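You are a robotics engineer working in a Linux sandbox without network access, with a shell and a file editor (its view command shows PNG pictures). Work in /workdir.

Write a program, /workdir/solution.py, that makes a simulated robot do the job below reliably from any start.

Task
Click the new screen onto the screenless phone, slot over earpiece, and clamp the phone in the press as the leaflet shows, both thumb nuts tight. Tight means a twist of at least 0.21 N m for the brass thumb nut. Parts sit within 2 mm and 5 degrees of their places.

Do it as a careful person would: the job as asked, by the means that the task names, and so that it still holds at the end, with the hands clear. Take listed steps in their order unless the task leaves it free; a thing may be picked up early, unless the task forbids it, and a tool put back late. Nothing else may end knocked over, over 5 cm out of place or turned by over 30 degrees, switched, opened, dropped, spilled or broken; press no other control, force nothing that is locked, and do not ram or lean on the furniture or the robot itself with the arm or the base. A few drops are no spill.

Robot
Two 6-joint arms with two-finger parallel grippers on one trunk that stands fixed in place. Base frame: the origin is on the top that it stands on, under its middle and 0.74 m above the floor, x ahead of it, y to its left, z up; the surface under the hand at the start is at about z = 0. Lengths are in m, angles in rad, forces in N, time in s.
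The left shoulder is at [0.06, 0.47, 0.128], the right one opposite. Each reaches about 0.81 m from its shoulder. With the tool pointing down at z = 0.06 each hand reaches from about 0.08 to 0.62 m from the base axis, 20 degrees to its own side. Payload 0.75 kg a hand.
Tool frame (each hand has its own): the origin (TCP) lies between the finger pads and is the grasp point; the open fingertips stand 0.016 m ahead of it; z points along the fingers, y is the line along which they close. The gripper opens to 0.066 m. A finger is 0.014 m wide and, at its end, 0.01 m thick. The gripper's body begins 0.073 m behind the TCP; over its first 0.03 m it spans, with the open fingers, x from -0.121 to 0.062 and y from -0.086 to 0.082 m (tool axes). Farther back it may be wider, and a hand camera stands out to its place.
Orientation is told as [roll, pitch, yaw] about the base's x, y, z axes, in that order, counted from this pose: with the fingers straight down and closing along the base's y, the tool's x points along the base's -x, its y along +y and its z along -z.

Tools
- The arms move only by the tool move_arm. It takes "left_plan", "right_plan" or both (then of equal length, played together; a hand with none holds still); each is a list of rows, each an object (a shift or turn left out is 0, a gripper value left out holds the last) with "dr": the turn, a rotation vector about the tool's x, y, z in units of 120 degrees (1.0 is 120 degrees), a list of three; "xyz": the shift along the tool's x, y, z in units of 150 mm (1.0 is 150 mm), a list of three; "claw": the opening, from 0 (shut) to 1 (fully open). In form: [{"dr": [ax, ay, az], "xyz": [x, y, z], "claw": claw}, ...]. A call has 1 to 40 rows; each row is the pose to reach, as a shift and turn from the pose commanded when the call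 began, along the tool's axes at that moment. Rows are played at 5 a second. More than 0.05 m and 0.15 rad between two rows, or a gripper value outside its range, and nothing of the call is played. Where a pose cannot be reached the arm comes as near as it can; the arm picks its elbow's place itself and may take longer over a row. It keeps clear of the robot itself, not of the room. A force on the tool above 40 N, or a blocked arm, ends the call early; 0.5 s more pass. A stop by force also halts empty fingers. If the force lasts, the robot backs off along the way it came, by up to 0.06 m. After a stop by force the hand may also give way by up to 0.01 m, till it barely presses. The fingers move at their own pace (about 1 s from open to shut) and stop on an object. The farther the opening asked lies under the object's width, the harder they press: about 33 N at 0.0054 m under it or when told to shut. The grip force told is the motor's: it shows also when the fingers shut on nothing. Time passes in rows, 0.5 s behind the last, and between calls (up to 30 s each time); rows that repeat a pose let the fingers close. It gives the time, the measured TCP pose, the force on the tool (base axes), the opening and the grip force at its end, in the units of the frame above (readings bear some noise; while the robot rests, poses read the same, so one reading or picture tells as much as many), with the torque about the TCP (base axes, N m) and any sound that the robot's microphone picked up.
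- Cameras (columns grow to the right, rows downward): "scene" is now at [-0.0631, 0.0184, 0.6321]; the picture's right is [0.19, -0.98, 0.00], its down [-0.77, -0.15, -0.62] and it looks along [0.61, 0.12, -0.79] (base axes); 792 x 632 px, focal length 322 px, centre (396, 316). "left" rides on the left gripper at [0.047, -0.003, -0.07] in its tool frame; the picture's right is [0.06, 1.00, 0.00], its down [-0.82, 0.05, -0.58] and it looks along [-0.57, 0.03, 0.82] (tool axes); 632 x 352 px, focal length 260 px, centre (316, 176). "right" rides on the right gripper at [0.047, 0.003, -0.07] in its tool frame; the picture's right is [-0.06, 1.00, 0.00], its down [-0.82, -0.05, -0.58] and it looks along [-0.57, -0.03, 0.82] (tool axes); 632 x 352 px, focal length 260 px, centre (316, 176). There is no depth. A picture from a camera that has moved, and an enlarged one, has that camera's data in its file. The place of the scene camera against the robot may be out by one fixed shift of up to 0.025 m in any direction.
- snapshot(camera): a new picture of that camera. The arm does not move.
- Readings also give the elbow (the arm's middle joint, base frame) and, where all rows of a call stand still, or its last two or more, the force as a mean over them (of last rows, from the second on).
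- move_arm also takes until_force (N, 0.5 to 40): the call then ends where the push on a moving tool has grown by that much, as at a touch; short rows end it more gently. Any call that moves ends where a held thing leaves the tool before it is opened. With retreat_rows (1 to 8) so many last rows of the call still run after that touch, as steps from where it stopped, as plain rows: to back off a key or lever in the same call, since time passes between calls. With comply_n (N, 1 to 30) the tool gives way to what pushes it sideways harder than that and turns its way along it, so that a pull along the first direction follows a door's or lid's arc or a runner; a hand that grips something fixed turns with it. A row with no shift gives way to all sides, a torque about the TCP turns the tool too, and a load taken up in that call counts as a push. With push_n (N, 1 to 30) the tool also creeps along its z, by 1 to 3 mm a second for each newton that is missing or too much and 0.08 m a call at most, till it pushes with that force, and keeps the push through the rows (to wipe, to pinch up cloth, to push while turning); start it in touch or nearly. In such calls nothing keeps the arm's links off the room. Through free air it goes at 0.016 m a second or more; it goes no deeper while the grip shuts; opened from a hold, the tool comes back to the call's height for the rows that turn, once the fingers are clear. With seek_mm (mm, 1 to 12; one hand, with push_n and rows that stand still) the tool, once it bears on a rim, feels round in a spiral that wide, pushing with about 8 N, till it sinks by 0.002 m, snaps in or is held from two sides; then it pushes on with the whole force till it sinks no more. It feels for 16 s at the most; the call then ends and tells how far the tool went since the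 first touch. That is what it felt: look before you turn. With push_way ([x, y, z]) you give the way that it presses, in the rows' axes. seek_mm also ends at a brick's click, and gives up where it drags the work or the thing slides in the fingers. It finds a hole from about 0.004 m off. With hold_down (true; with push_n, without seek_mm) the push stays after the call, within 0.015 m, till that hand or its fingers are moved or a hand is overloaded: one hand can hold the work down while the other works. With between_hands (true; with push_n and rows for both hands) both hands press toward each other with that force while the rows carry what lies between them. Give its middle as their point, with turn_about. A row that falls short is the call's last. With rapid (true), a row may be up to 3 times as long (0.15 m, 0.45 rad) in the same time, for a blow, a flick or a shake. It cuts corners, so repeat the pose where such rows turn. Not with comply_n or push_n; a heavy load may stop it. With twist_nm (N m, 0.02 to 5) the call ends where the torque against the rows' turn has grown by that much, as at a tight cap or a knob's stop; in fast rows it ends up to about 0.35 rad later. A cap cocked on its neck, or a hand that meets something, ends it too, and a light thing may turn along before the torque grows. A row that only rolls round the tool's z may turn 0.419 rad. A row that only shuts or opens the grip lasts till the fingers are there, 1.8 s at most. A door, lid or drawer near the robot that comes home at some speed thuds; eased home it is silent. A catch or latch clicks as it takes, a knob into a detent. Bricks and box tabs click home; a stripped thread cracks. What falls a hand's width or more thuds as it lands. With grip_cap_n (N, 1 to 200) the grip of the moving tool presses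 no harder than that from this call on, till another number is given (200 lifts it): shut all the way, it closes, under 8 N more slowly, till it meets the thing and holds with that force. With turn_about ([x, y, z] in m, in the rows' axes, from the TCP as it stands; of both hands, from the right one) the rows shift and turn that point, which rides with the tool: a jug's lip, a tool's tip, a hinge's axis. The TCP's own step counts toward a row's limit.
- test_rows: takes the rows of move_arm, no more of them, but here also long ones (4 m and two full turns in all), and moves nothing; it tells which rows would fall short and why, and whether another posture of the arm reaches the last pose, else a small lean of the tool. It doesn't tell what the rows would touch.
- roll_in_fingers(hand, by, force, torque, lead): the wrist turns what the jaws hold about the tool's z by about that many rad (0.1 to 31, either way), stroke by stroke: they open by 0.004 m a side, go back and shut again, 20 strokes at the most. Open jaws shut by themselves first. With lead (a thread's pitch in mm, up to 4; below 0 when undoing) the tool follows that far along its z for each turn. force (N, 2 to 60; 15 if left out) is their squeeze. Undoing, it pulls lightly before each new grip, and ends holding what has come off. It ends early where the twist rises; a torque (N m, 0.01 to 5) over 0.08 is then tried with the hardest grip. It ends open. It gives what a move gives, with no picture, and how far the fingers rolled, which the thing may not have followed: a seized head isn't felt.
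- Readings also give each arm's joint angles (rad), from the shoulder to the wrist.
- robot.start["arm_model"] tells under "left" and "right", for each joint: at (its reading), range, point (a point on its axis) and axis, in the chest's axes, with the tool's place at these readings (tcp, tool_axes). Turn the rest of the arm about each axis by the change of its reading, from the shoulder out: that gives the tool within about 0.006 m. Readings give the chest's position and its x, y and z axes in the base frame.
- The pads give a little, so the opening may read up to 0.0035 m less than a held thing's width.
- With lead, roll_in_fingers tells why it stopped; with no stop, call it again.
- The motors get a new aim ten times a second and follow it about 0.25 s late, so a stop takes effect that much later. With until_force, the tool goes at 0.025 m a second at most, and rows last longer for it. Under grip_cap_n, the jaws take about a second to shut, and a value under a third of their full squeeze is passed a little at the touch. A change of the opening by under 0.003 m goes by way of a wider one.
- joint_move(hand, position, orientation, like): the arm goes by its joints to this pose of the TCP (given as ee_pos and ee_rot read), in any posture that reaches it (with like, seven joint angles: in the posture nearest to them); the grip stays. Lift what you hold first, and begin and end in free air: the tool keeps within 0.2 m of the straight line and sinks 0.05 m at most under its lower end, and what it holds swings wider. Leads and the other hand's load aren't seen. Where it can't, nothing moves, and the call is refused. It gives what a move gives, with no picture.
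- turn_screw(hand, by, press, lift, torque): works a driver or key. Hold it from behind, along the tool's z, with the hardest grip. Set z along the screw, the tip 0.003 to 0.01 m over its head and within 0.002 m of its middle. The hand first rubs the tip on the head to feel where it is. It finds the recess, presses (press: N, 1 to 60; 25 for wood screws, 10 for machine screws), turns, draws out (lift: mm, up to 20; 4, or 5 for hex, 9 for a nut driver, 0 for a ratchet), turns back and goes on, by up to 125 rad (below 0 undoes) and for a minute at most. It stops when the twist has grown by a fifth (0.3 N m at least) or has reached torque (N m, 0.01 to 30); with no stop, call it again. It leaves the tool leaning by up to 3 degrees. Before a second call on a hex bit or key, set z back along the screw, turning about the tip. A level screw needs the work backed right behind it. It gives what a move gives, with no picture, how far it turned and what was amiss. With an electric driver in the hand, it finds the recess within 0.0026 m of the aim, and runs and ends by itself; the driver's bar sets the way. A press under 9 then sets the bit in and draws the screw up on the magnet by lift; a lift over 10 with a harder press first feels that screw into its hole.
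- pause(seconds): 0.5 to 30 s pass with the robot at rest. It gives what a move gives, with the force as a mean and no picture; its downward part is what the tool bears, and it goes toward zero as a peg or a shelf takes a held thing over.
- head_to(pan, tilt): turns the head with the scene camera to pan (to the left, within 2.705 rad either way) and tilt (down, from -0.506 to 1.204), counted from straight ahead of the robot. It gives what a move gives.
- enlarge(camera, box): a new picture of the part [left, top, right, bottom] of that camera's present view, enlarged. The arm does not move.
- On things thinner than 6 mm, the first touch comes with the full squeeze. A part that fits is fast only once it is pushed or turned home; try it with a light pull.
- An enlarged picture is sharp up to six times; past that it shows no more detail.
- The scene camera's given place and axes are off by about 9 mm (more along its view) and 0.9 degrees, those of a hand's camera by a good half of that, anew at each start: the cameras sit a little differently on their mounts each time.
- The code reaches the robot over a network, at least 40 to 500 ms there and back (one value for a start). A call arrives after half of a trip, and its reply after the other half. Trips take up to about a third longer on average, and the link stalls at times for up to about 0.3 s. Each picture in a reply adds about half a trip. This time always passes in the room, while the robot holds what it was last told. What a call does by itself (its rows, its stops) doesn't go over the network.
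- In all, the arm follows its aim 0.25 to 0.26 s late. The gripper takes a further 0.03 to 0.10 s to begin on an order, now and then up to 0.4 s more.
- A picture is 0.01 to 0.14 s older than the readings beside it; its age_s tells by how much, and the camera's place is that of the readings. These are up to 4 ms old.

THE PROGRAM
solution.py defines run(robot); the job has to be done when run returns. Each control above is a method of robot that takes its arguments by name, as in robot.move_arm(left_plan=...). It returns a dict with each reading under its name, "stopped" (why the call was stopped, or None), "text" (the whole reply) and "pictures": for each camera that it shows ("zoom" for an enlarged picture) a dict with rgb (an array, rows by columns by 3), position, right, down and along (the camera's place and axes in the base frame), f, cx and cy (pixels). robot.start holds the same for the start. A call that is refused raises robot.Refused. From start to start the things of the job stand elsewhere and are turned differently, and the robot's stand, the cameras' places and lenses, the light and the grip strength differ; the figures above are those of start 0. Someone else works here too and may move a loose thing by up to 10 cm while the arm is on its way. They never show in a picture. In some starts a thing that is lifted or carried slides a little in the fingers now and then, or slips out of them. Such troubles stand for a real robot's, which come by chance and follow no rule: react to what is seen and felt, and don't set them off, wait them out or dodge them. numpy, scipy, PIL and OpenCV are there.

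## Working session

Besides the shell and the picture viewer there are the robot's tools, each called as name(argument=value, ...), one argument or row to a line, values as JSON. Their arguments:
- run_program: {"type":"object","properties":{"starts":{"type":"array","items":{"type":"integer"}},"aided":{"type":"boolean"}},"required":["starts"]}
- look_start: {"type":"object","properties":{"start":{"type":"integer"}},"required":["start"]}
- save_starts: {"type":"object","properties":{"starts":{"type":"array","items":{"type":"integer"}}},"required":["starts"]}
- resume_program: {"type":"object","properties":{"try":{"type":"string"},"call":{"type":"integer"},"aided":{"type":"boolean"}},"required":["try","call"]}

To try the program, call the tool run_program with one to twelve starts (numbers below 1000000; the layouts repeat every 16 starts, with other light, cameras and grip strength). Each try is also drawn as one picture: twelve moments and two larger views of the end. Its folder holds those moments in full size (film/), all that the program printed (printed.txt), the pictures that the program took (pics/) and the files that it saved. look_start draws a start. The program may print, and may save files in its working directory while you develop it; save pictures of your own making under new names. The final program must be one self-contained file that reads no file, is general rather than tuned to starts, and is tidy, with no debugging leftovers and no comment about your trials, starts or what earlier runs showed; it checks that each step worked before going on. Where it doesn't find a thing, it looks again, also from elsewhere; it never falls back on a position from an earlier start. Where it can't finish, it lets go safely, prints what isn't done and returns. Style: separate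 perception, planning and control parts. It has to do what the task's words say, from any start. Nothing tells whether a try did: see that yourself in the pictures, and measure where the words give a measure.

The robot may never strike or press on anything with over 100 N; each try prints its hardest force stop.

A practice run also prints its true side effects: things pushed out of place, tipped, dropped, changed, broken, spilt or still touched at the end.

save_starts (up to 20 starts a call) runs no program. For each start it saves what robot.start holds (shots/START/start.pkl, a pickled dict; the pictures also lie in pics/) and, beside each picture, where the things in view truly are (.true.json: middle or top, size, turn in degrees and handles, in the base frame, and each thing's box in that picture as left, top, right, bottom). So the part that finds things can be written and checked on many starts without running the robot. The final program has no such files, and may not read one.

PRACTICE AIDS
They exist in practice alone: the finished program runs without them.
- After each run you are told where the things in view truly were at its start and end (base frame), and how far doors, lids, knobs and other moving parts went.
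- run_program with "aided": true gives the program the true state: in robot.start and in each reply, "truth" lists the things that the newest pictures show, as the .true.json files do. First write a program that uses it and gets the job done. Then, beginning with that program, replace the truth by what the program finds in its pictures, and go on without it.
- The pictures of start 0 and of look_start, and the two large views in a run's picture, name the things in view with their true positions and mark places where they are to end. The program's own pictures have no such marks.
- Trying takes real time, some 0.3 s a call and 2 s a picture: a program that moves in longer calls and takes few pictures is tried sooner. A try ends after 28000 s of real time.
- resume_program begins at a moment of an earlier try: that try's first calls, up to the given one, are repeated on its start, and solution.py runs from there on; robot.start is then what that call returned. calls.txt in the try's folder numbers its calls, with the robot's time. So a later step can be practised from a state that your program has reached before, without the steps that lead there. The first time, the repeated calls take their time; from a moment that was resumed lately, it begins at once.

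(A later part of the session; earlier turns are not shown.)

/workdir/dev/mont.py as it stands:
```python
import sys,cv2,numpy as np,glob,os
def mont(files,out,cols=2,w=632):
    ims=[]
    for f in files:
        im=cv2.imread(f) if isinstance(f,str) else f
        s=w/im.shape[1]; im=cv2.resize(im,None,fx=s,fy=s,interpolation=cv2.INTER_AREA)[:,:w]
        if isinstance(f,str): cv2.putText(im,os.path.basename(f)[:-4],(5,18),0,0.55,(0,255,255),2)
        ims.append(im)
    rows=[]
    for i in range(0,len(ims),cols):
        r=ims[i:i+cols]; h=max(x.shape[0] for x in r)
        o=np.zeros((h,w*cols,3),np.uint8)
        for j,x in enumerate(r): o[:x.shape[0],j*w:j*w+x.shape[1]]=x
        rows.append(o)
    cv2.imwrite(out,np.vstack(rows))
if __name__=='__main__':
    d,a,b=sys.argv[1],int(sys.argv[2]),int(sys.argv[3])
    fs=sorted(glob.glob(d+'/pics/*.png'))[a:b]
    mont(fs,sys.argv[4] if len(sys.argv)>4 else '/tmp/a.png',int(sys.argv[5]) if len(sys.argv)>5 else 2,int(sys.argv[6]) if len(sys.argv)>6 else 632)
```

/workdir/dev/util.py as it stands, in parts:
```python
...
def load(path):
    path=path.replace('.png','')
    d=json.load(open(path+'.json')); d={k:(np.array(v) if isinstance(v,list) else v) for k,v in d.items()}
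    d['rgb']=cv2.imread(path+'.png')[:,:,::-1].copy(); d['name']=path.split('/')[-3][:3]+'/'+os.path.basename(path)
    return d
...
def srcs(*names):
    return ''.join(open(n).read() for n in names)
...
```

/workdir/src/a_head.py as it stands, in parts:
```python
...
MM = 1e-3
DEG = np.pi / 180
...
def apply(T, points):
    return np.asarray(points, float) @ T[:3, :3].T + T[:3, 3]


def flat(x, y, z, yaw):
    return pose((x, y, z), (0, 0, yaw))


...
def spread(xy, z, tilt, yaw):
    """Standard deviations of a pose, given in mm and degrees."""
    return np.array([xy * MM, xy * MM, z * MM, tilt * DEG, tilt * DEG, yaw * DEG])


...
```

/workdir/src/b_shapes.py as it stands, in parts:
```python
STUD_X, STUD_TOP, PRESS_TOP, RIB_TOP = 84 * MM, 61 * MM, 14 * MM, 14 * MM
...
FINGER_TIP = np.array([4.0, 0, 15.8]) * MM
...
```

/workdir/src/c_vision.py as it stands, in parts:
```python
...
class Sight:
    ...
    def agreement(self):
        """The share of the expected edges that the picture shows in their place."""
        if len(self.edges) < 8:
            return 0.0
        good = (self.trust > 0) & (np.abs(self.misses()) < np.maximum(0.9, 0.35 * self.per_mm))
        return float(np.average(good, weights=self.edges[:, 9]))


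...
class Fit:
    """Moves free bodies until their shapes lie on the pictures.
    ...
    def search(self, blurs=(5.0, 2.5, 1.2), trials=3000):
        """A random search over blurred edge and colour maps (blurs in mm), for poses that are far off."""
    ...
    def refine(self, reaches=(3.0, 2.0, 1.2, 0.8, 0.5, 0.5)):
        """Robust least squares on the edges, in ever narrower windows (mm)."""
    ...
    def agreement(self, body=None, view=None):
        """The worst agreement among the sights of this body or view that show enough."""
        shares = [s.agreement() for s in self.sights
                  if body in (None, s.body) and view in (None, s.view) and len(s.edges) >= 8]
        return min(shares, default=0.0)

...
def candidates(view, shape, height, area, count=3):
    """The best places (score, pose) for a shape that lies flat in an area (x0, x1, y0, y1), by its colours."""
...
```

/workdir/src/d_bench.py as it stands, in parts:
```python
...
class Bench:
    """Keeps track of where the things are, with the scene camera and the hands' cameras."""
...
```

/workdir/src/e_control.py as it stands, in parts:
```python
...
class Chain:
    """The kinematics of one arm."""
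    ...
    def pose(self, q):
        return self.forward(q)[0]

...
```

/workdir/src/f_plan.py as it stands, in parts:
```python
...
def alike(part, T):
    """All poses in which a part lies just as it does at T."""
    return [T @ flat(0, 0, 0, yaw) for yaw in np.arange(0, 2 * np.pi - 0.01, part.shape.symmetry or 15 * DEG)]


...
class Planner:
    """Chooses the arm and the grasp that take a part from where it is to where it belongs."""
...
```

resume_program(
  try="016_start0",
  call=219,
  aided=true,
)

```text
start 0: the program ran to its end; ended at 636 s after 97 calls; force stops 0; side effects: none; picture: runs/019_start0/film.png
truly, at the start (base frame, m): green phone mould middle [0.169, 0.252, 0.014], turned -137.0 degrees; screenless pink phone middle [0.165, -0.232, 0.018], turned -93.0 degrees; black press pad middle [0.329, 0.379, 0.018], turned -95.0 degrees; red pressure plate middle [0.411, 0.371, 0.019], turned -95.0 degrees; new white screen middle [0.251, -0.236, 0.015], turned -93.0 degrees; brass thumb nut middle [0.141, 0.04, 0.008], turned 117.0 degrees; brass thumb nut middle [0.447, -0.216, 0.008], turned 65.0 degrees; grey press mat middle [0.327, 0.379, 0.007], turned -95.0 degrees; grey screen mat middle [0.242, -0.258, 0.007], turned -93.0 degrees; screen press leaflet middle [0.639, 0.113, 0.133], turned -84.0 degrees
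truly, at the end (base frame, m): green phone mould middle [0.32, 0.06, 0.02], turned -90.0 degrees; screenless pink phone middle [0.32, 0.059, 0.026], turned -90.0 degrees; black press pad middle [0.32, 0.06, 0.034], turned -90.0 degrees; red pressure plate middle [0.321, 0.06, 0.043], turned -90.0 degrees; new white screen middle [0.32, 0.059, 0.029], turned -90.0 degrees; brass thumb nut middle [0.32, 0.144, 0.056], turned 77.0 degrees; brass thumb nut middle [0.48, -0.267, 0.008], turned 64.0 degrees; grey press mat middle [0.327, 0.379, 0.007], turned -95.0 degrees; grey screen mat middle [0.242, -0.258, 0.007], turned -93.0 degrees
 SMALL right 7 roll -2.511 lag -2.911 torque 0.05 heard None
[310  123s]     move_arm stopped: None ["right hand out of reach, approached as far as the arm can: row 1 (row 1: the arm would meet the robot's body; short by 0.0 m and 0.07 rad)"]
[310  123s]     r roll/small 3 rows; at (36.3 66.1 243.9 | 128.5 -57.3 -25.2) lag [  649.4  -225.9  -545.6   336.5  -858.3 -2709.1] F [0.0, -0.6, 0.3] gap 0.2
[310  123s] SMALL right 8 roll -2.511 lag -2.711 torque -0.02 heard None
[311  123s]     move_arm stopped: None ["right hand out of reach, approached as far as the arm can: row 1 (row 1: the arm would meet the robot's body; short by 0.0 m and 0.07 rad)"]
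[311  123s]     r roll/small 3 rows; at (36.2 66.1 243.9 | 128.5 -57.3 -25.2) lag [  649.7  -225.9  -545.6   336.8  -858.3 -2509.3] F [0.3, 0.1, 0.7] gap 0.2
[311  123s] SMALL right 9 roll -2.512 lag -2.512 torque 0.01 heard None
[312  124s]     move_arm stopped: None ["right hand out of reach, approached as far as the arm can: row 1 (row 1: the arm would meet the robot's body; short by 0.0 m and 0.07 rad)"]
[312  124s]     r roll/small 3 rows; at (36.2 66.2 244.0 | 128.5 -57.3 -25.2) lag [  649.7  -226.1  -545.7   336.8  -858.6 -2309.2] F [0.7, 0.1, 0.1] gap 0.2
[312  124s] SMALL right 10 roll -2.512 lag -2.312 torque -0.01 heard None
[313  124s]     move_arm stopped: None ["right hand out of reach, approached as far as the arm can: row 1 (row 1: the arm would meet the robot's body; short by 0.0 m and 0.07 rad)"]
[313  124s]     r roll/small 3 rows; at (36.2 66.2 244.0 | 128.5 -57.3 -25.2) lag [  649.7  -226.1  -545.7   336.8  -858.6 -2109.2] F [0.2, -0.1, 0.6] gap 0.2
[313  124s] SMALL right 11 roll -2.512 lag -2.112 torque 0.01 heard None
[314  125s]     move_arm stopped: None ["right hand out of reach, approached as far as the arm can: row 1 (row 1: the arm would meet the robot's body; short by 0.0 m and 0.349 rad)"]
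[314  125s]     r roll/small 6 rows; at (36.2 66.0 244.0 | 128.5 -57.3 -25.2) lag [ 649.7 -226.4 -545.3  336.8 -858.5    2.3] F [-0.5, 0.3, -0.1] gap 0.2
[315  125s]     r grip/small 1 rows; at (36.3 66.7 243.1 | 128.1 -57.5 -25.0) lag [ 648.8 -225.5 -546.6  334.9 -863.2    2.5] F [0.4, 1.5, -0.8] gap 38.2
       [('green pho', -90.0, 0, [0.014, 0.026]), ('screenles', -90.0, 0, [0.022, 0.029]), ('black pre', -90.0, 0, [0.03, 0.038]), ('red press', -90.0, 0, [0.038, 0.048]), ('new white', -90.0, 0, [0.028, 0.03]), ('brass thu', 77.0, 0, [0.048, 0.064])]
[316  126s] === saved state 10 at call 316
```

```bash
cd /workdir; cut -c1-200 runs/019_start0/printed.txt | grep -v "roll/small\|scene-only"
```

```text
[221    2s] plan nut (np.float64(1.08), 'right', 'grasp', '(0.0 0.0 21.8 | 0.0 0.0 0.0)', 'goal', '(318.9 -27.5 61.0 | 0.0 0.0 90.0)')
[222    4s]     l travel 13 rows; at (297.7 470.6 220.6 | 0.1 -0.0 0.0) lag [-0.4 -8.3  4.6 -2.5  3.   0.4] F [-0.5, 0.1, -1.1] gap 44.5
[224    8s]     r travel 29 rows; at (444.1 -216.5 83.2 | -0.1 -1.1 150.0) lag [ 1.7  0.5 -0.4  3.9 -5.  -0.2] F [1.5, 0.5, -0.4] gap 44.2
[225   10s] part nut False {'wide': True} hand moved (0.00 0.00 0.00 | 0.00 0.00 0.00) err (3.24 5.78 0.38 | -1.53 -0.33 -3.47)
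[225   10s]        c.nut:0.07/43
[225   10s]        tip in part [-2.04 -1.45 65.83]
[225   10s] False 0.0442
[226   18s]     move_arm stopped: None ['right hand out of reach, approached as far as the arm can: row 30 (row 30: joint 2 at its end (1 is at the shoulder); short by 0.002 m and 0.105 rad)']
[227   19s]     r travel 43 rows; at (207.6 117.6 229.4 | 133.1 8.9 71.6) lag [-204.6 -390.8  368.4 -841.5  -80.2 -773.2] F [-4.1, -7.4, 2.0] gap 44.2
[227   19s] False
[228   21s]     r sink 14 rows; at (119.1 185.2 275.1 | 90.0 -23.5 36.3) lag [ 148.  -465.4  479.8 -598.3 -786.8 -651.8] F [-0.4, 0.4, -1.5] gap 44.2
[230   25s] stack nut False {'wide': False} hand moved (0.00 0.00 0.00 | 0.00 0.00 0.00) err (4.21 0.77 -4.63 | -0.41 1.41 -3.26)
[230   25s]        f.press:0.93/89 f.mould:1.00/41 f.phone:0.18/17 f.screen:0.81/16 f.pad:1.00/38 f.plate:1.00/64
[230   25s]        part moved (0.00 0.00 0.00 | 0.00 0.00 0.00) in press (-274.8 -124.6 1.7 | 0.3 -1.0 59.9) in hand (-88.0 -259.6 517.5 | 88.0 66.3 154.1)
       [('brass thu', 77.0, 0, [0.048, 0.064])]
[232   27s]     r roll/experiment 6 rows; at (119.5 185.2 276.7 | -90.0 -19.9 -143.8) lag [ 147.7 -467.3  477.8 -600.4 -790.2 -648.5] F [0.7, 0.9, -1.5] gap 44.2
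[232   27s] STROKE 0 2.3791769451965505 [-0.01, 0.02, -0.11] 540.3
[233   28s]     r grip/experiment 1 rows; at (119.6 184.8 277.4 | -90.1 -19.8 -143.7) lag [ 147.  -468.2  478.2 -599.  -788.  -651.9] F [1.4, 1.8, -0.7] gap 37.9
[234   29s]     r roll/experiment 6 rows; at (119.9 184.9 278.1 | 90.3 -28.9 35.9) lag [ 147.4 -470.1  480.8 -594.8 -790.3 -662.3] F [0.5, 0.5, -2.1] gap 37.9
[236   34s] stack nut False {'wide': False} hand moved (0.00 0.00 0.00 | 0.00 0.00 0.00) err (4.09 1.16 -4.63 | -0.54 1.36 -3.26)
[236   34s]        f.press:0.93/69 f.mould:1.00/43 f.phone:0.32/19 f.screen:0.74/19 f.pad:1.00/41 f.plate:1.00/58 f.nut:0.26/81
[236   34s]        part moved (0.00 0.00 0.00 | 0.00 0.00 0.00) in press (-83.9 0.0 54.7 | -0.1 -0.0 -90.0) in hand (-75.7 -211.7 290.0 | -90.4 -36.0 -28.7)
[237   38s]     move_arm stopped: None ['right hand out of reach, approached as far as the arm can: row 12 (row 12: joint 4 at its end (1 is at the shoulder); short by 0.019 m and 0.035 rad)']
[237   38s]     r nudge 16 rows; at (103.4 23.9 213.9 | 84.1 -33.5 0.7) lag [  776.2  -254.9    -4.3  1348.8 -1056.4 -1365.6] F [1.1, 3.9, -1.1] gap 37.9
[238   39s]     move_arm stopped: None ['right hand out of reach, approached as far as the arm can: row 1 (row 1: joint 4 at its end (1 is at the shoulder); short by 0.014 m and 0.14 rad)']
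[238   39s]     r nudge 21 rows; at (105.1 23.7 214.8 | 84.2 -34.3 0.4) lag [ 497.4  196.6   -0.3  456.7 1145.7  -20.5] F [1.2, 2.7, -2.2] gap 37.9
[239   41s]     r nudge 3 rows; at (102.6 20.8 215.2 | 84.1 -34.2 1.1) lag [ 493.5  185.    10.2  404.6 1143.8   19.8] F [-0.1, -0.9, -1.7] gap 37.9
[240   43s]     r nudge 3 rows; at (109.1 23.2 223.7 | 86.9 -36.2 -1.4) lag [ 494.4  182.7   -9.2  484.4 1132.2  -50.4] F [-0.5, -2.7, -0.6] gap 37.9
[241   45s]     move_arm stopped: None ["right hand out of reach, approached as far as the arm can: row 7 (row 7: the arm would meet the robot's body; short by 0.009 m and 0.07 rad)"]
[241   45s]     r nudge 9 rows; at (33.1 66.7 248.4 | 114.1 -32.0 -4.8) lag [ 613.2  267.3 -370.7  273.4  810.2   69.1] F [0.6, -4.0, 0.9] gap 37.9
[242   46s]     move_arm stopped: None ["right hand out of reach, approached as far as the arm can: row 1 (row 1: the arm would meet the robot's body; short by 0.009 m and 0.07 rad)"]
[242   46s]     r nudge 17 rows; at (33.1 66.8 248.5 | 114.1 -32.0 -4.8) lag [ 652.7 -228.2 -561.4  335.8 -880.7    0.1] F [0.6, -2.9, 1.5] gap 37.9
       [('brass thu', 77.0, 0, [0.048, 0.064])]
[244   49s]     move_arm stopped: None ["right hand out of reach, approached as far as the arm can: row 1 (row 1: the arm would meet the robot's body; short by 0.001 m and 0.384 rad)"]
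[244   49s]     r roll/experiment 11 rows; at (33.1 66.9 248.6 | 114.1 -32.0 -4.8) lag [  651.7  -227.2  -560.9   334.8  -880.2 -4309.8] F [-0.4, -4.1, 1.9] gap 37.9
[245   50s]     r grip/experiment 1 rows; at (33.0 67.0 248.4 | 114.3 -32.0 -4.9) lag [  652.   -224.3  -561.7   335.4  -874.7 -4311. ] F [0.4, -3.3, 1.1] gap 0.0
[246   51s]     move_arm stopped: None ["right hand out of reach, approached as far as the arm can: row 1 (row 1: the arm would meet the robot's body; short by 0.0 m and 0.384 rad)"]
[246   51s]     r roll/experiment 12 rows; at (33.0 67.1 248.5 | 114.4 -32.0 -4.9) lag [ 650.9 -223.2 -562.7  332.3 -872.5  290.9] F [-0.5, -2.4, 1.4] gap 0.0
[246   51s] STROKE 1 2.377286927987169 [-0.05, 0.04, -0.04] 557.0
[247   53s]     r grip/experiment 1 rows; at (32.7 67.3 248.2 | 114.2 -32.1 -4.8) lag [ 651.9 -224.3 -562.7  333.4 -877.6  288.7] F [0.8, -2.7, -0.2] gap 38.1
[248   54s]     move_arm stopped: None ["right hand out of reach, approached as far as the arm can: row 1 (row 1: the arm would meet the robot's body; short by 0.0 m and 0.384 rad)"]
[248   54s]     r roll/experiment 12 rows; at (32.8 67.7 247.2 | 113.8 -32.1 -4.6) lag [  651.4  -224.7  -562.8   332.   -884.  -4309.1] F [0.8, -1.9, 0.1] gap 38.1
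[249   55s]     r grip/experiment 1 rows; at (32.2 67.8 247.3 | 113.8 -31.8 -4.1) lag [  649.8  -223.7  -564.1   323.8  -882.5 -4298. ] F [0.2, -2.6, 2.0] gap 0.0
[250   57s]     move_arm stopped: None ["right hand out of reach, approached as far as the arm can: row 1 (row 1: the arm would meet the robot's body; short by 0.0 m and 0.384 rad)"]
[250   57s]     r roll/experiment 12 rows; at (33.6 67.8 247.5 | 113.9 -31.9 -4.5) lag [ 648.8 -223.6 -563.8  328.8 -881.1  297. ] F [-0.3, -1.8, 0.6] gap 0.0
[250   57s] STROKE 2 2.382295631371541 [-0.08, -0.01, 0.01] 561.1
[251   58s]     r grip/experiment 1 rows; at (33.7 67.8 248.4 | 114.1 -31.9 -4.7) lag [ 648.9 -223.8 -564.8  329.7 -879.1  294.9] F [0.2, -1.3, 0.9] gap 38.0
[252   60s]     move_arm stopped: None ["right hand out of reach, approached as far as the arm can: row 1 (row 1: the arm would meet the robot's body; short by 0.0 m and 0.384 rad)"]
[252   60s]     r roll/experiment 12 rows; at (33.3 67.9 247.5 | 113.9 -31.9 -4.6) lag [  650.2  -223.4  -564.1   331.3  -881.5 -4304.7] F [-0.2, -1.1, -0.3] gap 38.0
[253   61s]     r grip/experiment 1 rows; at (33.3 68.0 247.7 | 113.9 -31.7 -4.7) lag [  651.8  -223.5  -564.4   336.1  -881.7 -4305.1] F [-0.8, -1.8, 0.7] gap 0.1
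[254   62s]     move_arm stopped: None ["right hand out of reach, approached as far as the arm can: row 1 (row 1: the arm would meet the robot's body; short by 0.0 m and 0.384 rad)"]
[254   62s]     r roll/experiment 12 rows; at (33.2 67.9 248.4 | 114.1 -31.8 -4.8) lag [ 651.7 -223.5 -565.   335.4 -879.2  292.8] F [-0.9, -1.4, 1.4] gap 0.1
[254   62s] STROKE 3 2.3844373127697325 [-0.08, -0.01, 0.02] 565.2
[255   63s]     r grip/experiment 1 rows; at (33.4 68.2 247.7 | 113.9 -31.8 -4.7) lag [ 651.1 -223.2 -565.2  334.6 -882.5  294. ] F [-0.6, -1.0, -0.1] gap 37.9
[256   64s]     move_arm stopped: None ["right hand out of reach, approached as far as the arm can: row 1 (row 1: the arm would meet the robot's body; short by 0.0 m and 0.384 rad)"]
[256   64s]     r roll/experiment 12 rows; at (32.2 67.7 248.4 | 114.1 -31.5 -4.3) lag [  650.9  -222.8  -565.1   327.6  -876.7 -4295.3] F [0.3, -1.9, 1.5] gap 37.9
[257   65s]     r grip/experiment 1 rows; at (32.4 68.1 247.5 | 113.8 -31.7 -4.1) lag [  649.6  -223.3  -565.4   324.3  -883.1 -4296.1] F [0.2, -1.2, -1.0] gap 0.1
[258   66s]     move_arm stopped: None ["right hand out of reach, approached as far as the arm can: row 1 (row 1: the arm would meet the robot's body; short by 0.0 m and 0.367 rad)"]
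[258   66s]     r roll/experiment 12 rows; at (33.0 68.0 248.4 | 114.2 -32.3 -4.7) lag [ 649.5 -223.4 -565.8  327.5 -879.8  290.1] F [-0.4, -1.8, 0.1] gap 0.1
[258   66s] STROKE 4 2.398214508813041 [-0.06, 0.0, 0.04] 569.5
[259   67s]     r grip/experiment 1 rows; at (33.0 68.3 247.7 | 114.0 -32.4 -4.6) lag [ 648.9 -222.7 -566.3  325.5 -882.4  289.9] F [-0.8, -0.9, 0.4] gap 37.8
[260   68s]     move_arm stopped: None ["right hand out of reach, approached as far as the arm can: row 1 (row 1: the arm would meet the robot's body; short by 0.001 m and 0.349 rad)"]
[260   68s]     r roll/experiment 6 rows; at (33.3 68.3 248.0 | 113.7 -30.9 -3.9) lag [  648.6  -222.6  -566.6   326.4  -881.2 -1982.9] F [0.9, -1.0, 1.1] gap 37.8
[262   72s] stack nut False {'wide': False} hand moved (0.00 0.00 0.00 | 0.00 0.00 0.00) err (-3.68 3.82 -4.71 | -1.19 -0.06 -3.31)
[262   72s]        f.press:0.89/99 f.mould:1.00/49 f.phone:0.10/20 f.screen:0.70/20 f.pad:1.00/46 f.plate:0.99/103 f.nut:0.96/81 f.nut:0.30/81
[262   72s]        part moved (0.00 0.00 0.00 | 0.00 0.00 0.00) in press (-83.9 0.0 54.7 | -0.1 -0.0 -90.0) in hand (150.8 -258.3 196.6 | -110.4 -8.2 -30.2)
[263   74s]     move_arm stopped: None ["right hand out of reach, approached as far as the arm can: row 5 (row 5: the arm would meet the robot's body; short by 0.001 m and 0.087 rad)"]
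[263   74s]     r nudge 19 rows; at (32.5 67.6 249.5 | 128.1 -55.0 -23.8) lag [ 653.3 -224.9 -564.3  335.  -876.6 -489.3] F [0.1, 0.7, -0.1] gap 37.8
[264   75s]     move_arm stopped: None ["right hand out of reach, approached as far as the arm can: row 1 (row 1: the arm would meet the robot's body; short by 0.001 m and 0.087 rad)"]
[264   75s]     r nudge 7 rows; at (32.6 67.6 249.4 | 128.1 -55.0 -23.7) lag [ 651.7 -234.4 -562.5  328.5 -899.2    2.5] F [-0.9, 0.5, -0.1] gap 37.8
[265   76s]     r nudge 3 rows; at (33.3 66.0 244.3 | 126.2 -54.9 -22.4) lag [ 654.6 -236.  -548.7  338.6 -903.9    5.2] F [-0.2, -1.4, -0.6] gap 37.8
[266   77s]     move_arm stopped: None ["right hand out of reach, approached as far as the arm can: row 1 (row 1: the arm would meet the robot's body; short by 0.007 m and 0.035 rad)"]
[266   77s]     r nudge 3 rows; at (33.3 66.1 244.4 | 126.2 -54.9 -22.4) lag [ 654.1 -227.1 -549.8  337.9 -866.6    0.1] F [1.0, -1.7, -1.3] gap 37.8
[267   78s]     r nudge 3 rows; at (33.4 65.4 242.3 | 125.8 -55.1 -21.8) lag [ 651.4 -226.3 -545.7  330.8 -866.6    2.6] F [0.2, -1.8, -1.8] gap 37.8
[268   79s]     r nudge 3 rows; at (33.8 66.1 240.3 | 124.7 -55.4 -20.9) lag [ 655.  -225.8 -542.7  336.8 -867.5    3. ] F [-0.4, -2.0, -1.7] gap 37.8
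       [('brass thu', 77.0, 0, [0.048, 0.064])]
[270   82s]     move_arm stopped: None ["right hand out of reach, approached as far as the arm can: row 4 (row 4: the arm would meet the robot's body; short by 0.0 m and 0.436 rad)"]
[270   82s]     r roll/experiment 12 rows; at (34.1 66.3 240.5 | 108.9 4.7 10.4) lag [  652.6  -225.1  -542.8   333.3  -867.  -3616.9] F [-0.9, -0.9, -1.6] gap 37.8
[271   83s]     r grip/experiment 1 rows; at (34.4 66.3 241.3 | 109.1 4.8 10.5) lag [  651.6  -225.3  -543.7   331.8  -865.1 -3612.4] F [-0.8, -1.5, -1.0] gap 0.0
[272   84s]     move_arm stopped: None ["right hand out of reach, approached as far as the arm can: row 4 (row 4: the arm would meet the robot's body; short by 0.0 m and 0.349 rad)"]
[272   84s]     r roll/experiment 12 rows; at (35.2 66.0 242.4 | 127.2 -56.7 -23.7) lag [ 651.2 -225.  -543.6  335.8 -859.4 -192.4] F [-0.5, -0.1, -0.5] gap 0.0
[272   84s] STROKE 5 3.578217557890409 [-0.08, 0.01, 0.0] 584.3
[273   86s]     r grip/experiment 1 rows; at (35.2 66.0 242.7 | 127.3 -56.7 -23.8) lag [ 650.  -225.  -544.1  332.7 -858.6 -190.7] F [0.6, -2.5, -0.3] gap 38.1
[274   87s]     move_arm stopped: None ["right hand out of reach, approached as far as the arm can: row 4 (row 4: the arm would meet the robot's body; short by 0.0 m and 0.367 rad)"]
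[274   87s]     r roll/experiment 12 rows; at (34.9 66.3 242.1 | 109.3 3.9 10.2) lag [  650.5  -224.5  -544.7   331.6  -860.6 -3628.7] F [-0.1, -1.2, -1.7] gap 38.1
[275   88s]     r grip/experiment 1 rows; at (35.1 66.4 242.3 | 109.3 4.2 10.2) lag [  650.6  -224.9  -545.1   333.   -861.7 -3625.4] F [0.2, -1.1, 0.7] gap 0.0
[276   90s]     move_arm stopped: None ["right hand out of reach, approached as far as the arm can: row 4 (row 4: the arm would meet the robot's body; short by 0.0 m and 0.367 rad)"]
[276   90s]     r roll/experiment 12 rows; at (34.6 66.6 242.2 | 126.7 -56.5 -23.0) lag [ 650.7 -224.3 -546.   331.  -863.  -182.9] F [0.4, -1.8, 0.1] gap 0.0
[276   90s] STROKE 6 4.735692740687643 [-0.07, 0.02, -0.02] 589.6
[277   91s]     r grip/experiment 1 rows; at (34.7 66.7 242.4 | 126.8 -56.6 -23.1) lag [ 650.2 -224.5 -546.6  330.1 -863.5 -184.6] F [0.1, -2.2, 0.9] gap 37.9
[278   92s]     move_arm stopped: None ["right hand out of reach, approached as far as the arm can: row 4 (row 4: the arm would meet the robot's body; short by 0.0 m and 0.349 rad)"]
[278   92s]     r roll/experiment 12 rows; at (35.6 66.9 242.7 | 109.3 4.9 10.4) lag [  649.5  -225.2  -547.2   332.3  -864.6 -3609.9] F [0.0, 0.2, 0.2] gap 37.9
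[279   94s]     r grip/experiment 1 rows; at (35.7 66.9 242.8 | 109.4 5.1 10.5) lag [  649.4  -224.3  -547.5   332.8  -862.3 -3607. ] F [0.6, -0.2, -0.8] gap 0.0
[280   95s]     move_arm stopped: None ["right hand out of reach, approached as far as the arm can: row 4 (row 4: the arm would meet the robot's body; short by 0.0 m and 0.349 rad)"]
[280   95s]     r roll/experiment 12 rows; at (36.0 66.4 243.7 | 127.2 -56.2 -23.6) lag [ 648.5 -224.4 -547.1  332.7 -857.7 -182.5] F [0.0, -1.4, 0.3] gap 0.0
[280   95s] STROKE 7 5.911216010676744 [0.11, 0.02, 0.02] 595.0
[281   96s]     r grip/experiment 1 rows; at (35.8 66.6 243.5 | 127.1 -56.3 -23.6) lag [ 649.7 -225.  -546.9  334.9 -860.3 -185.4] F [0.6, -1.7, 1.1] gap 38.3
[282   98s]     move_arm stopped: None ["right hand out of reach, approached as far as the arm can: row 4 (row 4: the arm would meet the robot's body; short by 0.0 m and 0.367 rad)"]
[282   98s]     r roll/experiment 12 rows; at (36.0 66.7 243.8 | 109.6 4.6 10.0) lag [  650.8  -225.4  -547.3   338.9  -860.3 -3621.6] F [-0.2, 0.4, -0.1] gap 38.3
[283   99s]     r grip/experiment 1 rows; at (34.6 66.9 242.8 | 109.3 4.7 10.6) lag [  649.7  -225.1  -547.7   328.   -864.4 -3611. ] F [0.5, -0.8, -0.5] gap 0.2
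[284  100s]     move_arm stopped: None ["right hand out of reach, approached as far as the arm can: row 4 (row 4: the arm would meet the robot's body; short by 0.0 m and 0.367 rad)"]
[284  100s]     r roll/experiment 12 rows; at (35.6 67.2 243.0 | 126.5 -56.1 -23.0) lag [ 651.3 -224.  -548.6  337.8 -863.7 -180.3] F [0.2, -0.3, 1.2] gap 0.2
[284  100s] STROKE 8 7.080528419977598 [-0.07, 0.0, 0.03] 600.6
[285  101s]     r grip/experiment 1 rows; at (35.6 67.1 243.5 | 126.8 -56.1 -23.2) lag [ 650.6 -223.7 -549.   335.8 -861.  -180.2] F [-0.1, -2.0, 0.1] gap 38.0
[286  102s]     move_arm stopped: None ["right hand out of reach, approached as far as the arm can: row 4 (row 4: the arm would meet the robot's body; short by 0.0 m and 0.367 rad)"]
[286  102s]     r roll/experiment 12 rows; at (35.3 67.2 243.4 | 109.6 4.7 10.3) lag [  651.1  -223.8  -549.2   335.8  -861.4 -3616.2] F [0.4, 0.3, -0.5] gap 38.0
[287  103s]     r grip/experiment 1 rows; at (35.7 66.8 243.8 | 109.6 4.8 10.2) lag [  651.5  -225.3  -547.7   339.2  -860.8 -3616.5] F [1.0, 0.3, 0.4] gap 0.2
[288  104s]     move_arm stopped: None ["right hand out of reach, approached as far as the arm can: row 4 (row 4: the arm would meet the robot's body; short by 0.0 m and 0.349 rad)"]
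[288  104s]     r roll/experiment 12 rows; at (35.8 67.0 243.3 | 127.1 -56.6 -23.8) lag [ 651.4 -224.9 -547.9  339.3 -863.4 -192.3] F [0.3, 0.5, -1.2] gap 0.2
[288  104s] STROKE 9 8.256366936209034 [0.07, 0.02, 0.05] 605.7
[289  105s]     r grip/experiment 1 rows; at (35.7 66.8 243.7 | 127.3 -56.6 -24.0) lag [ 651.3 -225.3 -547.6  338.7 -862.  -192.7] F [0.4, -0.2, 0.2] gap 38.0
[290  106s]     move_arm stopped: None ["right hand out of reach, approached as far as the arm can: row 4 (row 4: the arm would meet the robot's body; short by 0.001 m and 0.349 rad)"]
[290  106s]     r roll/experiment 12 rows; at (35.2 67.1 243.0 | 109.3 4.7 10.2) lag [  652.   -225.5  -547.9   337.7  -866.  -3617.9] F [0.3, 1.1, 0.0] gap 38.0
[291  107s]     r grip/experiment 1 rows; at (34.5 67.2 243.5 | 109.6 4.8 10.5) lag [  651.6  -223.9  -549.6   332.8  -861.7 -3611.9] F [-0.1, 0.2, 1.1] gap 0.0
[292  108s]     move_arm stopped: None ["right hand out of reach, approached as far as the arm can: row 4 (row 4: the arm would meet the robot's body; short by 0.0 m and 0.349 rad)"]
[292  108s]     r roll/experiment 12 rows; at (34.8 67.3 243.3 | 127.2 -56.7 -23.7) lag [ 651.8 -224.1 -549.5  335.  -864.3 -191.3] F [-0.6, 0.3, -0.3] gap 0.0
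[292  108s] STROKE 10 9.435767489571639 [0.11, 0.08, -0.01] 611.2
[293  109s]     r grip/experiment 1 rows; at (34.6 67.0 243.7 | 127.4 -56.7 -23.8) lag [ 650.8 -224.2 -549.5  331.5 -861.9 -189.8] F [-1.2, 0.2, 0.4] gap 38.1
[294  110s]     move_arm stopped: None ["right hand out of reach, approached as far as the arm can: row 4 (row 4: the arm would meet the robot's body; short by 0.0 m and 0.349 rad)"]
[294  110s]     r roll/experiment 12 rows; at (35.6 67.0 243.9 | 109.6 4.4 10.0) lag [  651.6  -224.9  -548.6   339.   -861.  -3623.6] F [0.2, 1.1, 0.4] gap 38.1
[295  111s]     r grip/experiment 1 rows; at (34.4 67.2 243.2 | 109.4 4.8 10.6) lag [  650.7  -224.2  -549.4   329.9  -863.5 -3611. ] F [0.9, -0.1, -1.2] gap 0.0
[296  112s]     move_arm stopped: None ["right hand out of reach, approached as far as the arm can: row 4 (row 4: the arm would meet the robot's body; short by 0.0 m and 0.349 rad)"]
[296  112s]     r roll/experiment 12 rows; at (35.3 66.6 244.0 | 128.2 -57.1 -24.7) lag [ 650.3 -224.8 -548.   334.  -859.5 -202.2] F [0.1, 2.1, 0.7] gap 0.0
[296  112s] STROKE 11 10.6269883212311 [-0.1, -0.01, 0.02] 616.8
[297  113s]     r grip/experiment 1 rows; at (35.9 67.0 243.4 | 128.1 -57.2 -24.8) lag [ 649.7 -224.  -548.4  335.5 -861.2 -204.7] F [0.8, 0.6, -1.1] gap 38.0
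[298  114s]     move_arm stopped: None ["right hand out of reach, approached as far as the arm can: row 4 (row 4: the arm would meet the robot's body; short by 0.0 m and 0.332 rad)"]
[298  114s]     r roll/experiment 12 rows; at (35.5 66.7 243.6 | 109.6 5.1 10.5) lag [  649.6  -224.9  -547.6   332.4  -859.9 -3607.4] F [0.2, 1.9, -0.9] gap 38.0
[299  115s]     r grip/experiment 1 rows; at (36.1 66.5 244.2 | 109.8 5.1 10.4) lag [  649.6  -224.4  -547.8   335.9  -856.  -3608.6] F [0.6, 1.4, 0.6] gap 0.2
[299  115s] === saved state 9 at call 299
[300  116s]     r roll/experiment 1 rows; at (35.8 66.7 243.8 | 109.9 -10.6 4.8) lag [  650.   -225.   -547.6   335.4  -859.6 -3599.6] F [0.8, 0.7, -1.1] gap 0.2
[301  117s]     r grip/small 1 rows; at (35.8 66.5 243.6 | 109.9 -10.6 4.8) lag [  650.   -225.   -546.7   335.4  -858.7 -3599.8] F [-0.2, -0.1, -0.5] gap 0.2
[302  117s] SMALL right 0 roll -1.802 lag -3.602 torque -0.02 heard None
[303  118s] SMALL right 1 roll -1.998 lag -3.598 torque -0.03 heard None
[304  119s] SMALL right 2 roll -2.199 lag -3.599 torque 0.02 heard None
[305  120s] SMALL right 3 roll -2.406 lag -3.606 torque -0.01 heard None
[306  121s]     move_arm stopped: None ["right hand out of reach, approached as far as the arm can: row 3 (row 3: the arm would meet the robot's body; short by 0.0 m and 0.087 rad)"]
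[306  121s] SMALL right 4 roll -2.511 lag -3.511 torque 0.01 heard None
[307  121s]     move_arm stopped: None ["right hand out of reach, approached as far as the arm can: row 1 (row 1: the arm would meet the robot's body; short by 0.0 m and 0.07 rad)"]
[307  121s] SMALL right 5 roll -2.511 lag -3.311 torque 0.01 heard None
[308  122s]     move_arm stopped: None ["right hand out of reach, approached as far as the arm can: row 1 (row 1: the arm would meet the robot's body; short by 0.0 m and 0.07 rad)"]
[308  122s] SMALL right 6 roll -2.511 lag -3.111 torque 0.0 heard None
[309  122s]     move_arm stopped: None ["right hand out of reach, approached as far as the arm can: row 1 (row 1: the arm would meet the robot's body; short by 0.0 m and 0.07 rad)"]
[309  122s] SMALL right 7 roll -2.511 lag -2.911 torque 0.05 heard None
[310  123s]     move_arm stopped: None ["right hand out of reach, approached as far as the arm can: row 1 (row 1: the arm would meet the robot's body; short by 0.0 m and 0.07 rad)"]
[310  123s] SMALL right 8 roll -2.511 lag -2.711 torque -0.02 heard None
[311  123s]     move_arm stopped: None ["right hand out of reach, approached as far as the arm can: row 1 (row 1: the arm would meet the robot's body; short by 0.0 m and 0.07 rad)"]
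[311  123s] SMALL right 9 roll -2.512 lag -2.512 torque 0.01 heard None
[312  124s]     move_arm stopped: None ["right hand out of reach, approached as far as the arm can: row 1 (row 1: the arm would meet the robot's body; short by 0.0 m and 0.07 rad)"]
[312  124s] SMALL right 10 roll -2.512 lag -2.312 torque -0.01 heard None
[313  124s]     move_arm stopped: None ["right hand out of reach, approached as far as the arm can: row 1 (row 1: the arm would meet the robot's body; short by 0.0 m and 0.07 rad)"]
[313  124s] SMALL right 11 roll -2.512 lag -2.112 torque 0.01 heard None
[314  125s]     move_arm stopped: None ["right hand out of reach, approached as far as the arm can: row 1 (row 1: the arm would meet the robot's body; short by 0.0 m and 0.349 rad)"]
[315  125s]     r grip/small 1 rows; at (36.3 66.7 243.1 | 128.1 -57.5 -25.0) lag [ 648.8 -225.5 -546.6  334.9 -863.2    2.5] F [0.4, 1.5, -0.8] gap 38.2
       [('green pho', -90.0, 0, [0.014, 0.026]), ('screenles', -90.0, 0, [0.022, 0.029]), ('black pre', -90.0, 0, [0.03, 0.038]), ('red press', -90.0, 0, [0.038, 0.048]), ('new white', -90.0, 0, [0.02
[316  126s] === saved state 10 at call 316
```

```bash
cd /workdir && cat > /tmp/plan_all.py <<'E'
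import sys; sys.path.insert(0,'/workdir/dev')
from util import *
exec(srcs(*sorted(glob.glob('/workdir/src/*.py'))))
for s in (0,):
    t=json.load(open(f'/workdir/shots/{s}/pics/000_scene.true.json'))
    print(t if not isinstance(t,list) else '\n'.join(map(str,t)))
E
python3 /tmp/plan_all.py; grep -h "travel\|nudge" runs/010_start0/printed.txt | grep -v "gap 6[56]" | cut -c1-170 | head -30
```

```text
{'time_s': 0.0, 'things': [{'name': 'green phone mould', 'centre': [0.169, 0.252, 0.014], 'size': [0.194, 0.066, 0.012], 'yaw': -137.0, 'tilt': 5, 'foot_top_z': [0.0, 0.027], 'box': [278, 354, 342, 447]}, {'name': 'screenless pink phone', 'centre': [0.165, -0.232, 0.018], 'size': [0.125, 0.059, 0.007], 'yaw': -93.0, 'tilt': 0, 'foot_top_z': [0.014, 0.021], 'box': [522, 421, 595, 468]}, {'name': 'black press pad', 'centre': [0.329, 0.379, 0.018], 'size': [0.194, 0.056, 0.008], 'yaw': -95.0, 'tilt': 0, 'foot_top_z': [0.014, 0.022], 'box': [237, 305, 323, 343]}, {'name': 'red pressure plate', 'centre': [0.411, 0.371, 0.019], 'size': [0.2, 0.054, 0.01], 'yaw': -95.0, 'tilt': 0, 'foot_top_z': [0.014, 0.024], 'box': [254, 281, 337, 316]}, {'name': 'new white screen', 'centre': [0.251, -0.236, 0.015], 'size': [0.122, 0.056, 0.002], 'yaw': -93.0, 'tilt': 0, 'foot_top_z': [0.014, 0.016], 'box': [522, 382, 587, 421]}, {'name': 'brass thumb nut', 'centre': [0.141, 0.04, 0.008], 'size': [0.03, 0.03, 0.016], 'yaw': 117.0, 'tilt': 0, 'foot_top_z': [0.0, 0.016], 'box': [401, 421, 417, 439]}, {'name': 'brass thumb nut', 'centre': [0.447, -0.216, 0.008], 'size': [0.03, 0.03, 0.016], 'yaw': 65.0, 'tilt': 0, 'foot_top_z': [0.0, 0.016], 'box': [528, 317, 543, 330]}, {'name': 'grey press mat', 'centre': [0.327, 0.379, 0.007], 'size': [0.23, 0.25, 0.014], 'yaw': -95.0, 'tilt': 0, 'foot_top_z':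 [0.0, 0.014], 'box': [209, 297, 345, 381]}, {'name': 'grey screen mat', 'centre': [0.242, -0.258, 0.007], 'size': [0.23, 0.25, 0.014], 'yaw': -93.0, 'tilt': 0, 'foot_top_z': [0.0, 0.014], 'box': [502, 347, 637, 491]}, {'name': 'screen press leaflet', 'centre': [0.639, 0.113, 0.133], 'size': [0.42, 0.193, 0.265], 'yaw': -84.0, 'tilt': 0, 'foot_top_z': [0.0, 0.265], 'box': [328, 151, 508, 284]}]}
```

```bash
cd /workdir && cat > dev/plan_all.py <<'E'
import sys; sys.path.insert(0,'/workdir/dev')
from util import *
import time
exec(srcs(*sorted(glob.glob('/workdir/src/*.py'))))
PRESS={}
class R: pass
class FakeArm:
    def __init__(s,start,side): s.side=side; s.chain=Chain(start,side); s.bulk=[]
names={'green phone mould':'mould','screenless pink phone':'phone','black press pad':'pad','red pressure plate':'plate','new white screen':'screen'}
for s in map(int,sys.argv[1:]):
    start=pickle.load(open(f'/workdir/shots/{s}/start.pkl','rb'))
    r=R(); r.start=start
    arms=[FakeArm(start,x) for x in ('left','right')]
    b=Bench(r,arms)
    best=(0,None)
    for _,T in candidates(b.overview,b.press.shape,0,b.PRESS_AREA,4):
        b.press.local=T
        f=Fit([(b.overview,b.press)],{b.press:spread(12,1,0.8,4)},[]).search((6,3,1.5)).refine()
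        best=max(best,(f.agreement(),b.press.local),key=lambda x:x[0])
    P=flat(*best[1][:2,3],0,np.pi/2); b.press.local=P; b.known=[b.press]
    k=0
    for t in json.load(open(f'/workdir/shots/{s}/pics/000_scene.true.json'))['things']:
        if t['name'] in names: p=getattr(b,names[t['name']])
        elif 'nut' in t['name']: p=b.nuts[k]; k+=1
        else: continue
        p.local=flat(t['centre'][0],t['centre'][1],t['centre'][2]-t['size'][2]/2,t['yaw']*DEG); b.known.append(p)
    pl=Planner(b,arms); out=[]
    for p,z in ((b.mould,14),(b.phone,22),(b.screen,28),(b.pad,30),(b.plate,38),(b.nuts[0],0),(b.nuts[1],0)):
        if p not in b.known: out.append(p.name+' unseen'); continue
        if p.name=='nut':
            res=[pl.best(p,p.world,alike(p,P@pose((j*STUD_X,0,0.056)))) for j in (1,-1)]
        else: res=[pl.best(p,p.world,alike(p,flat(*P[:2,3],z*MM,-np.pi/2)))]
        def d(m):
            if m is None: return 'NONE'
            return '%s%.1f/l%d/a%d'%(m.arm.side[0],m.cost,round(np.degrees(np.arccos(min(1,-m.grasp[2,2])))),round(apply(m.grasp,FINGER_TIP)[0]*1e3))
        out.append(p.name+' '+','.join(map(d,res)))
        if p.name!='nut': b.known.remove(p)
    print(s,'press %.3f %.3f (%.2f)'%(*P[:2,3],best[0]),' | '.join(out),flush=True)
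E
nproc; time (for g in "0 1 2 3" "4 5 6 7" "8 9 10 11" "12 13 14 15"; do OMP_NUM_THREADS=1 python3 dev/plan_all.py $g & done | sort -n; wait); grep "nudge\|travel" runs/010_start0/printed.txt | cut -c1-170 | head -40
```

```text
2
0 press 0.327 0.053 (0.89) mould l0.6/l0/a0 | phone r1.9/l20/a0 | screen r2.0/l20/a0 | pad l0.6/l0/a0 | plate l0.6/l0/a0 | nut l0.0/l0/a-4,r0.0/l0/a-4 | nut r4.0/l30/a-3,r1.0/l0/a-4
1 press 0.322 0.016 (0.73) mould l0.3/l0/a0 | phone r1.2/l10/a0 | screen r1.3/l10/a0 | pad l0.4/l0/a0 | plate l0.5/l0/a0 | nut r2.3/l25/a-4,r0.0/l0/a-4 | nut r2.2/l25/a-4,r0.0/l0/a-4
2 press 0.274 -0.074 (0.85) mould r7.6/l0/a0 | phone r0.6/l0/a0 | screen r0.6/l0/a0 | pad l2.2/l20/a0 | plate l2.2/l20/a0 | nut r0.0/l0/a-4,r0.0/l0/a-4 | nut r0.4/l0/a-4,r0.4/l0/a-4
3 press 0.342 0.175 (0.84) mould l0.4/l0/a0 | phone l2.8/l25/a0 | screen l5.5/l30/a-15 | pad l0.7/l0/a0 | plate l2.5/l0/a0 | nut l0.1/l0/a-4,l0.1/l0/a-4 | nut NONE,r2.3/l25/a-4
4 press 0.311 0.165 (0.91) mould l0.7/l0/a0 | phone l3.7/l30/a-15 | screen l2.7/l30/a0 | pad l0.6/l0/a0 | plate l1.0/l0/a0 | nut l0.1/l0/a-4,l0.1/l0/a-4 | nut l2.3/l15/a-4,l2.3/l15/a-4
5 press 0.312 -0.067 (0.91) mould l1.8/l20/a0 | phone r0.5/l0/a0 | screen r0.5/l0/a0 | pad l2.2/l20/a0 | plate l2.2/l20/a0 | nut l0.4/l5/a-4,r0.1/l0/a-4 | nut r2.7/l30/a-3,r2.8/l30/a-3
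6 press 0.326 -0.007 (0.67) mould l2.4/l5/a-12 | phone r0.6/l5/a0 | screen r0.7/l5/a0 | pad l1.3/l5/a0 | plate l2.1/l5/a0 | nut r3.9/l30/a-3,r3.9/l30/a-3 | nut l1.8/l15/a-4,l2.3/l25/a-4
7 press 0.347 0.024 (0.68) mould l0.7/l5/a0 | phone r1.7/l15/a0 | screen r1.7/l15/a0 | pad l0.8/l5/a0 | plate l0.8/l5/a0 | nut l0.5/l5/a-4,r0.0/l0/a-4 | nut l2.7/l20/a-4,r1.7/l15/a-4
8 press 0.288 0.034 (0.83) mould l0.3/l0/a0 | phone r1.0/l10/a0 | screen r1.1/l10/a0 | pad l0.4/l0/a0 | plate l0.5/l0/a0 | nut l1.2/l15/a-4,r1.1/l10/a-4 | nut l0.9/l5/a-4,l1.4/l10/a-4
9 press 0.314 -0.026 (0.88) mould l1.5/l10/a0 | phone r0.3/l0/a0 | screen r0.4/l0/a0 | pad l1.3/l10/a0 | plate l2.5/l10/a0 | nut r1.3/l15/a-4,r0.0/l0/a-4 | nut r1.3/l15/a-4,r0.1/l0/a-4
10 press 0.304 0.080 (0.73) mould l1.2/l0/a-12 | phone r2.1/l25/a0 | screen r2.3/l25/a0 | pad l0.6/l0/a0 | plate l1.1/l0/a0 | nut l0.3/l0/a-4,l0.5/l5/a-4 | nut NONE,r0.5/l0/a-4
11 press 0.316 -0.030 (0.84) mould r4.5/l0/a12 | phone r0.3/l0/a0 | screen r0.4/l0/a0 | pad l1.4/l10/a0 | plate l1.5/l10/a0 | nut l1.5/l10/a-4,l2.5/l30/a-3 | nut r4.0/l30/a-3,r3.2/l0/a-4
12 press 0.270 0.020 (0.75) mould l0.4/l0/a0 | phone r0.9/l5/a0 | screen r0.9/l5/a0 | pad l0.5/l0/a0 | plate l0.5/l0/a0 | nut r2.0/l25/a-4,r0.3/l0/a-4 | nut r2.1/l25/a-4,r0.0/l0/a-4
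13 press 0.288 0.008 (0.87) mould l0.5/l0/a0 | phone r0.7/l0/a0 | screen r0.8/l0/a0 | pad l0.5/l0/a0 | plate l0.5/l0/a0 | nut l0.4/l5/a-4,l1.7/l20/a-4 | nut l1.5/l10/a-4,r1.0/l10/a-4
14 press 0.332 -0.051 (0.72) mould l2.2/l20/a0 | phone r0.4/l0/a0 | screen r0.5/l0/a0 | pad l2.0/l20/a0 | plate l2.8/l20/a0 | nut r1.2/l15/a-4,r0.0/l0/a-4 | nut r2.7/l20/a-4,r3.3/l5/a-4
15 press 0.322 0.074 (0.89) mould l0.6/l0/a0 | phone r2.2/l25/a0 | screen r2.3/l25/a0 | pad l0.5/l0/a0 | plate l0.7/l0/a0 | nut l0.5/l0/a-4,l0.8/l5/a-4 | nut NONE,r0.1/l0/a-4
real	0m37.274s
user	0m0.008s
sys	0m0.000s
```

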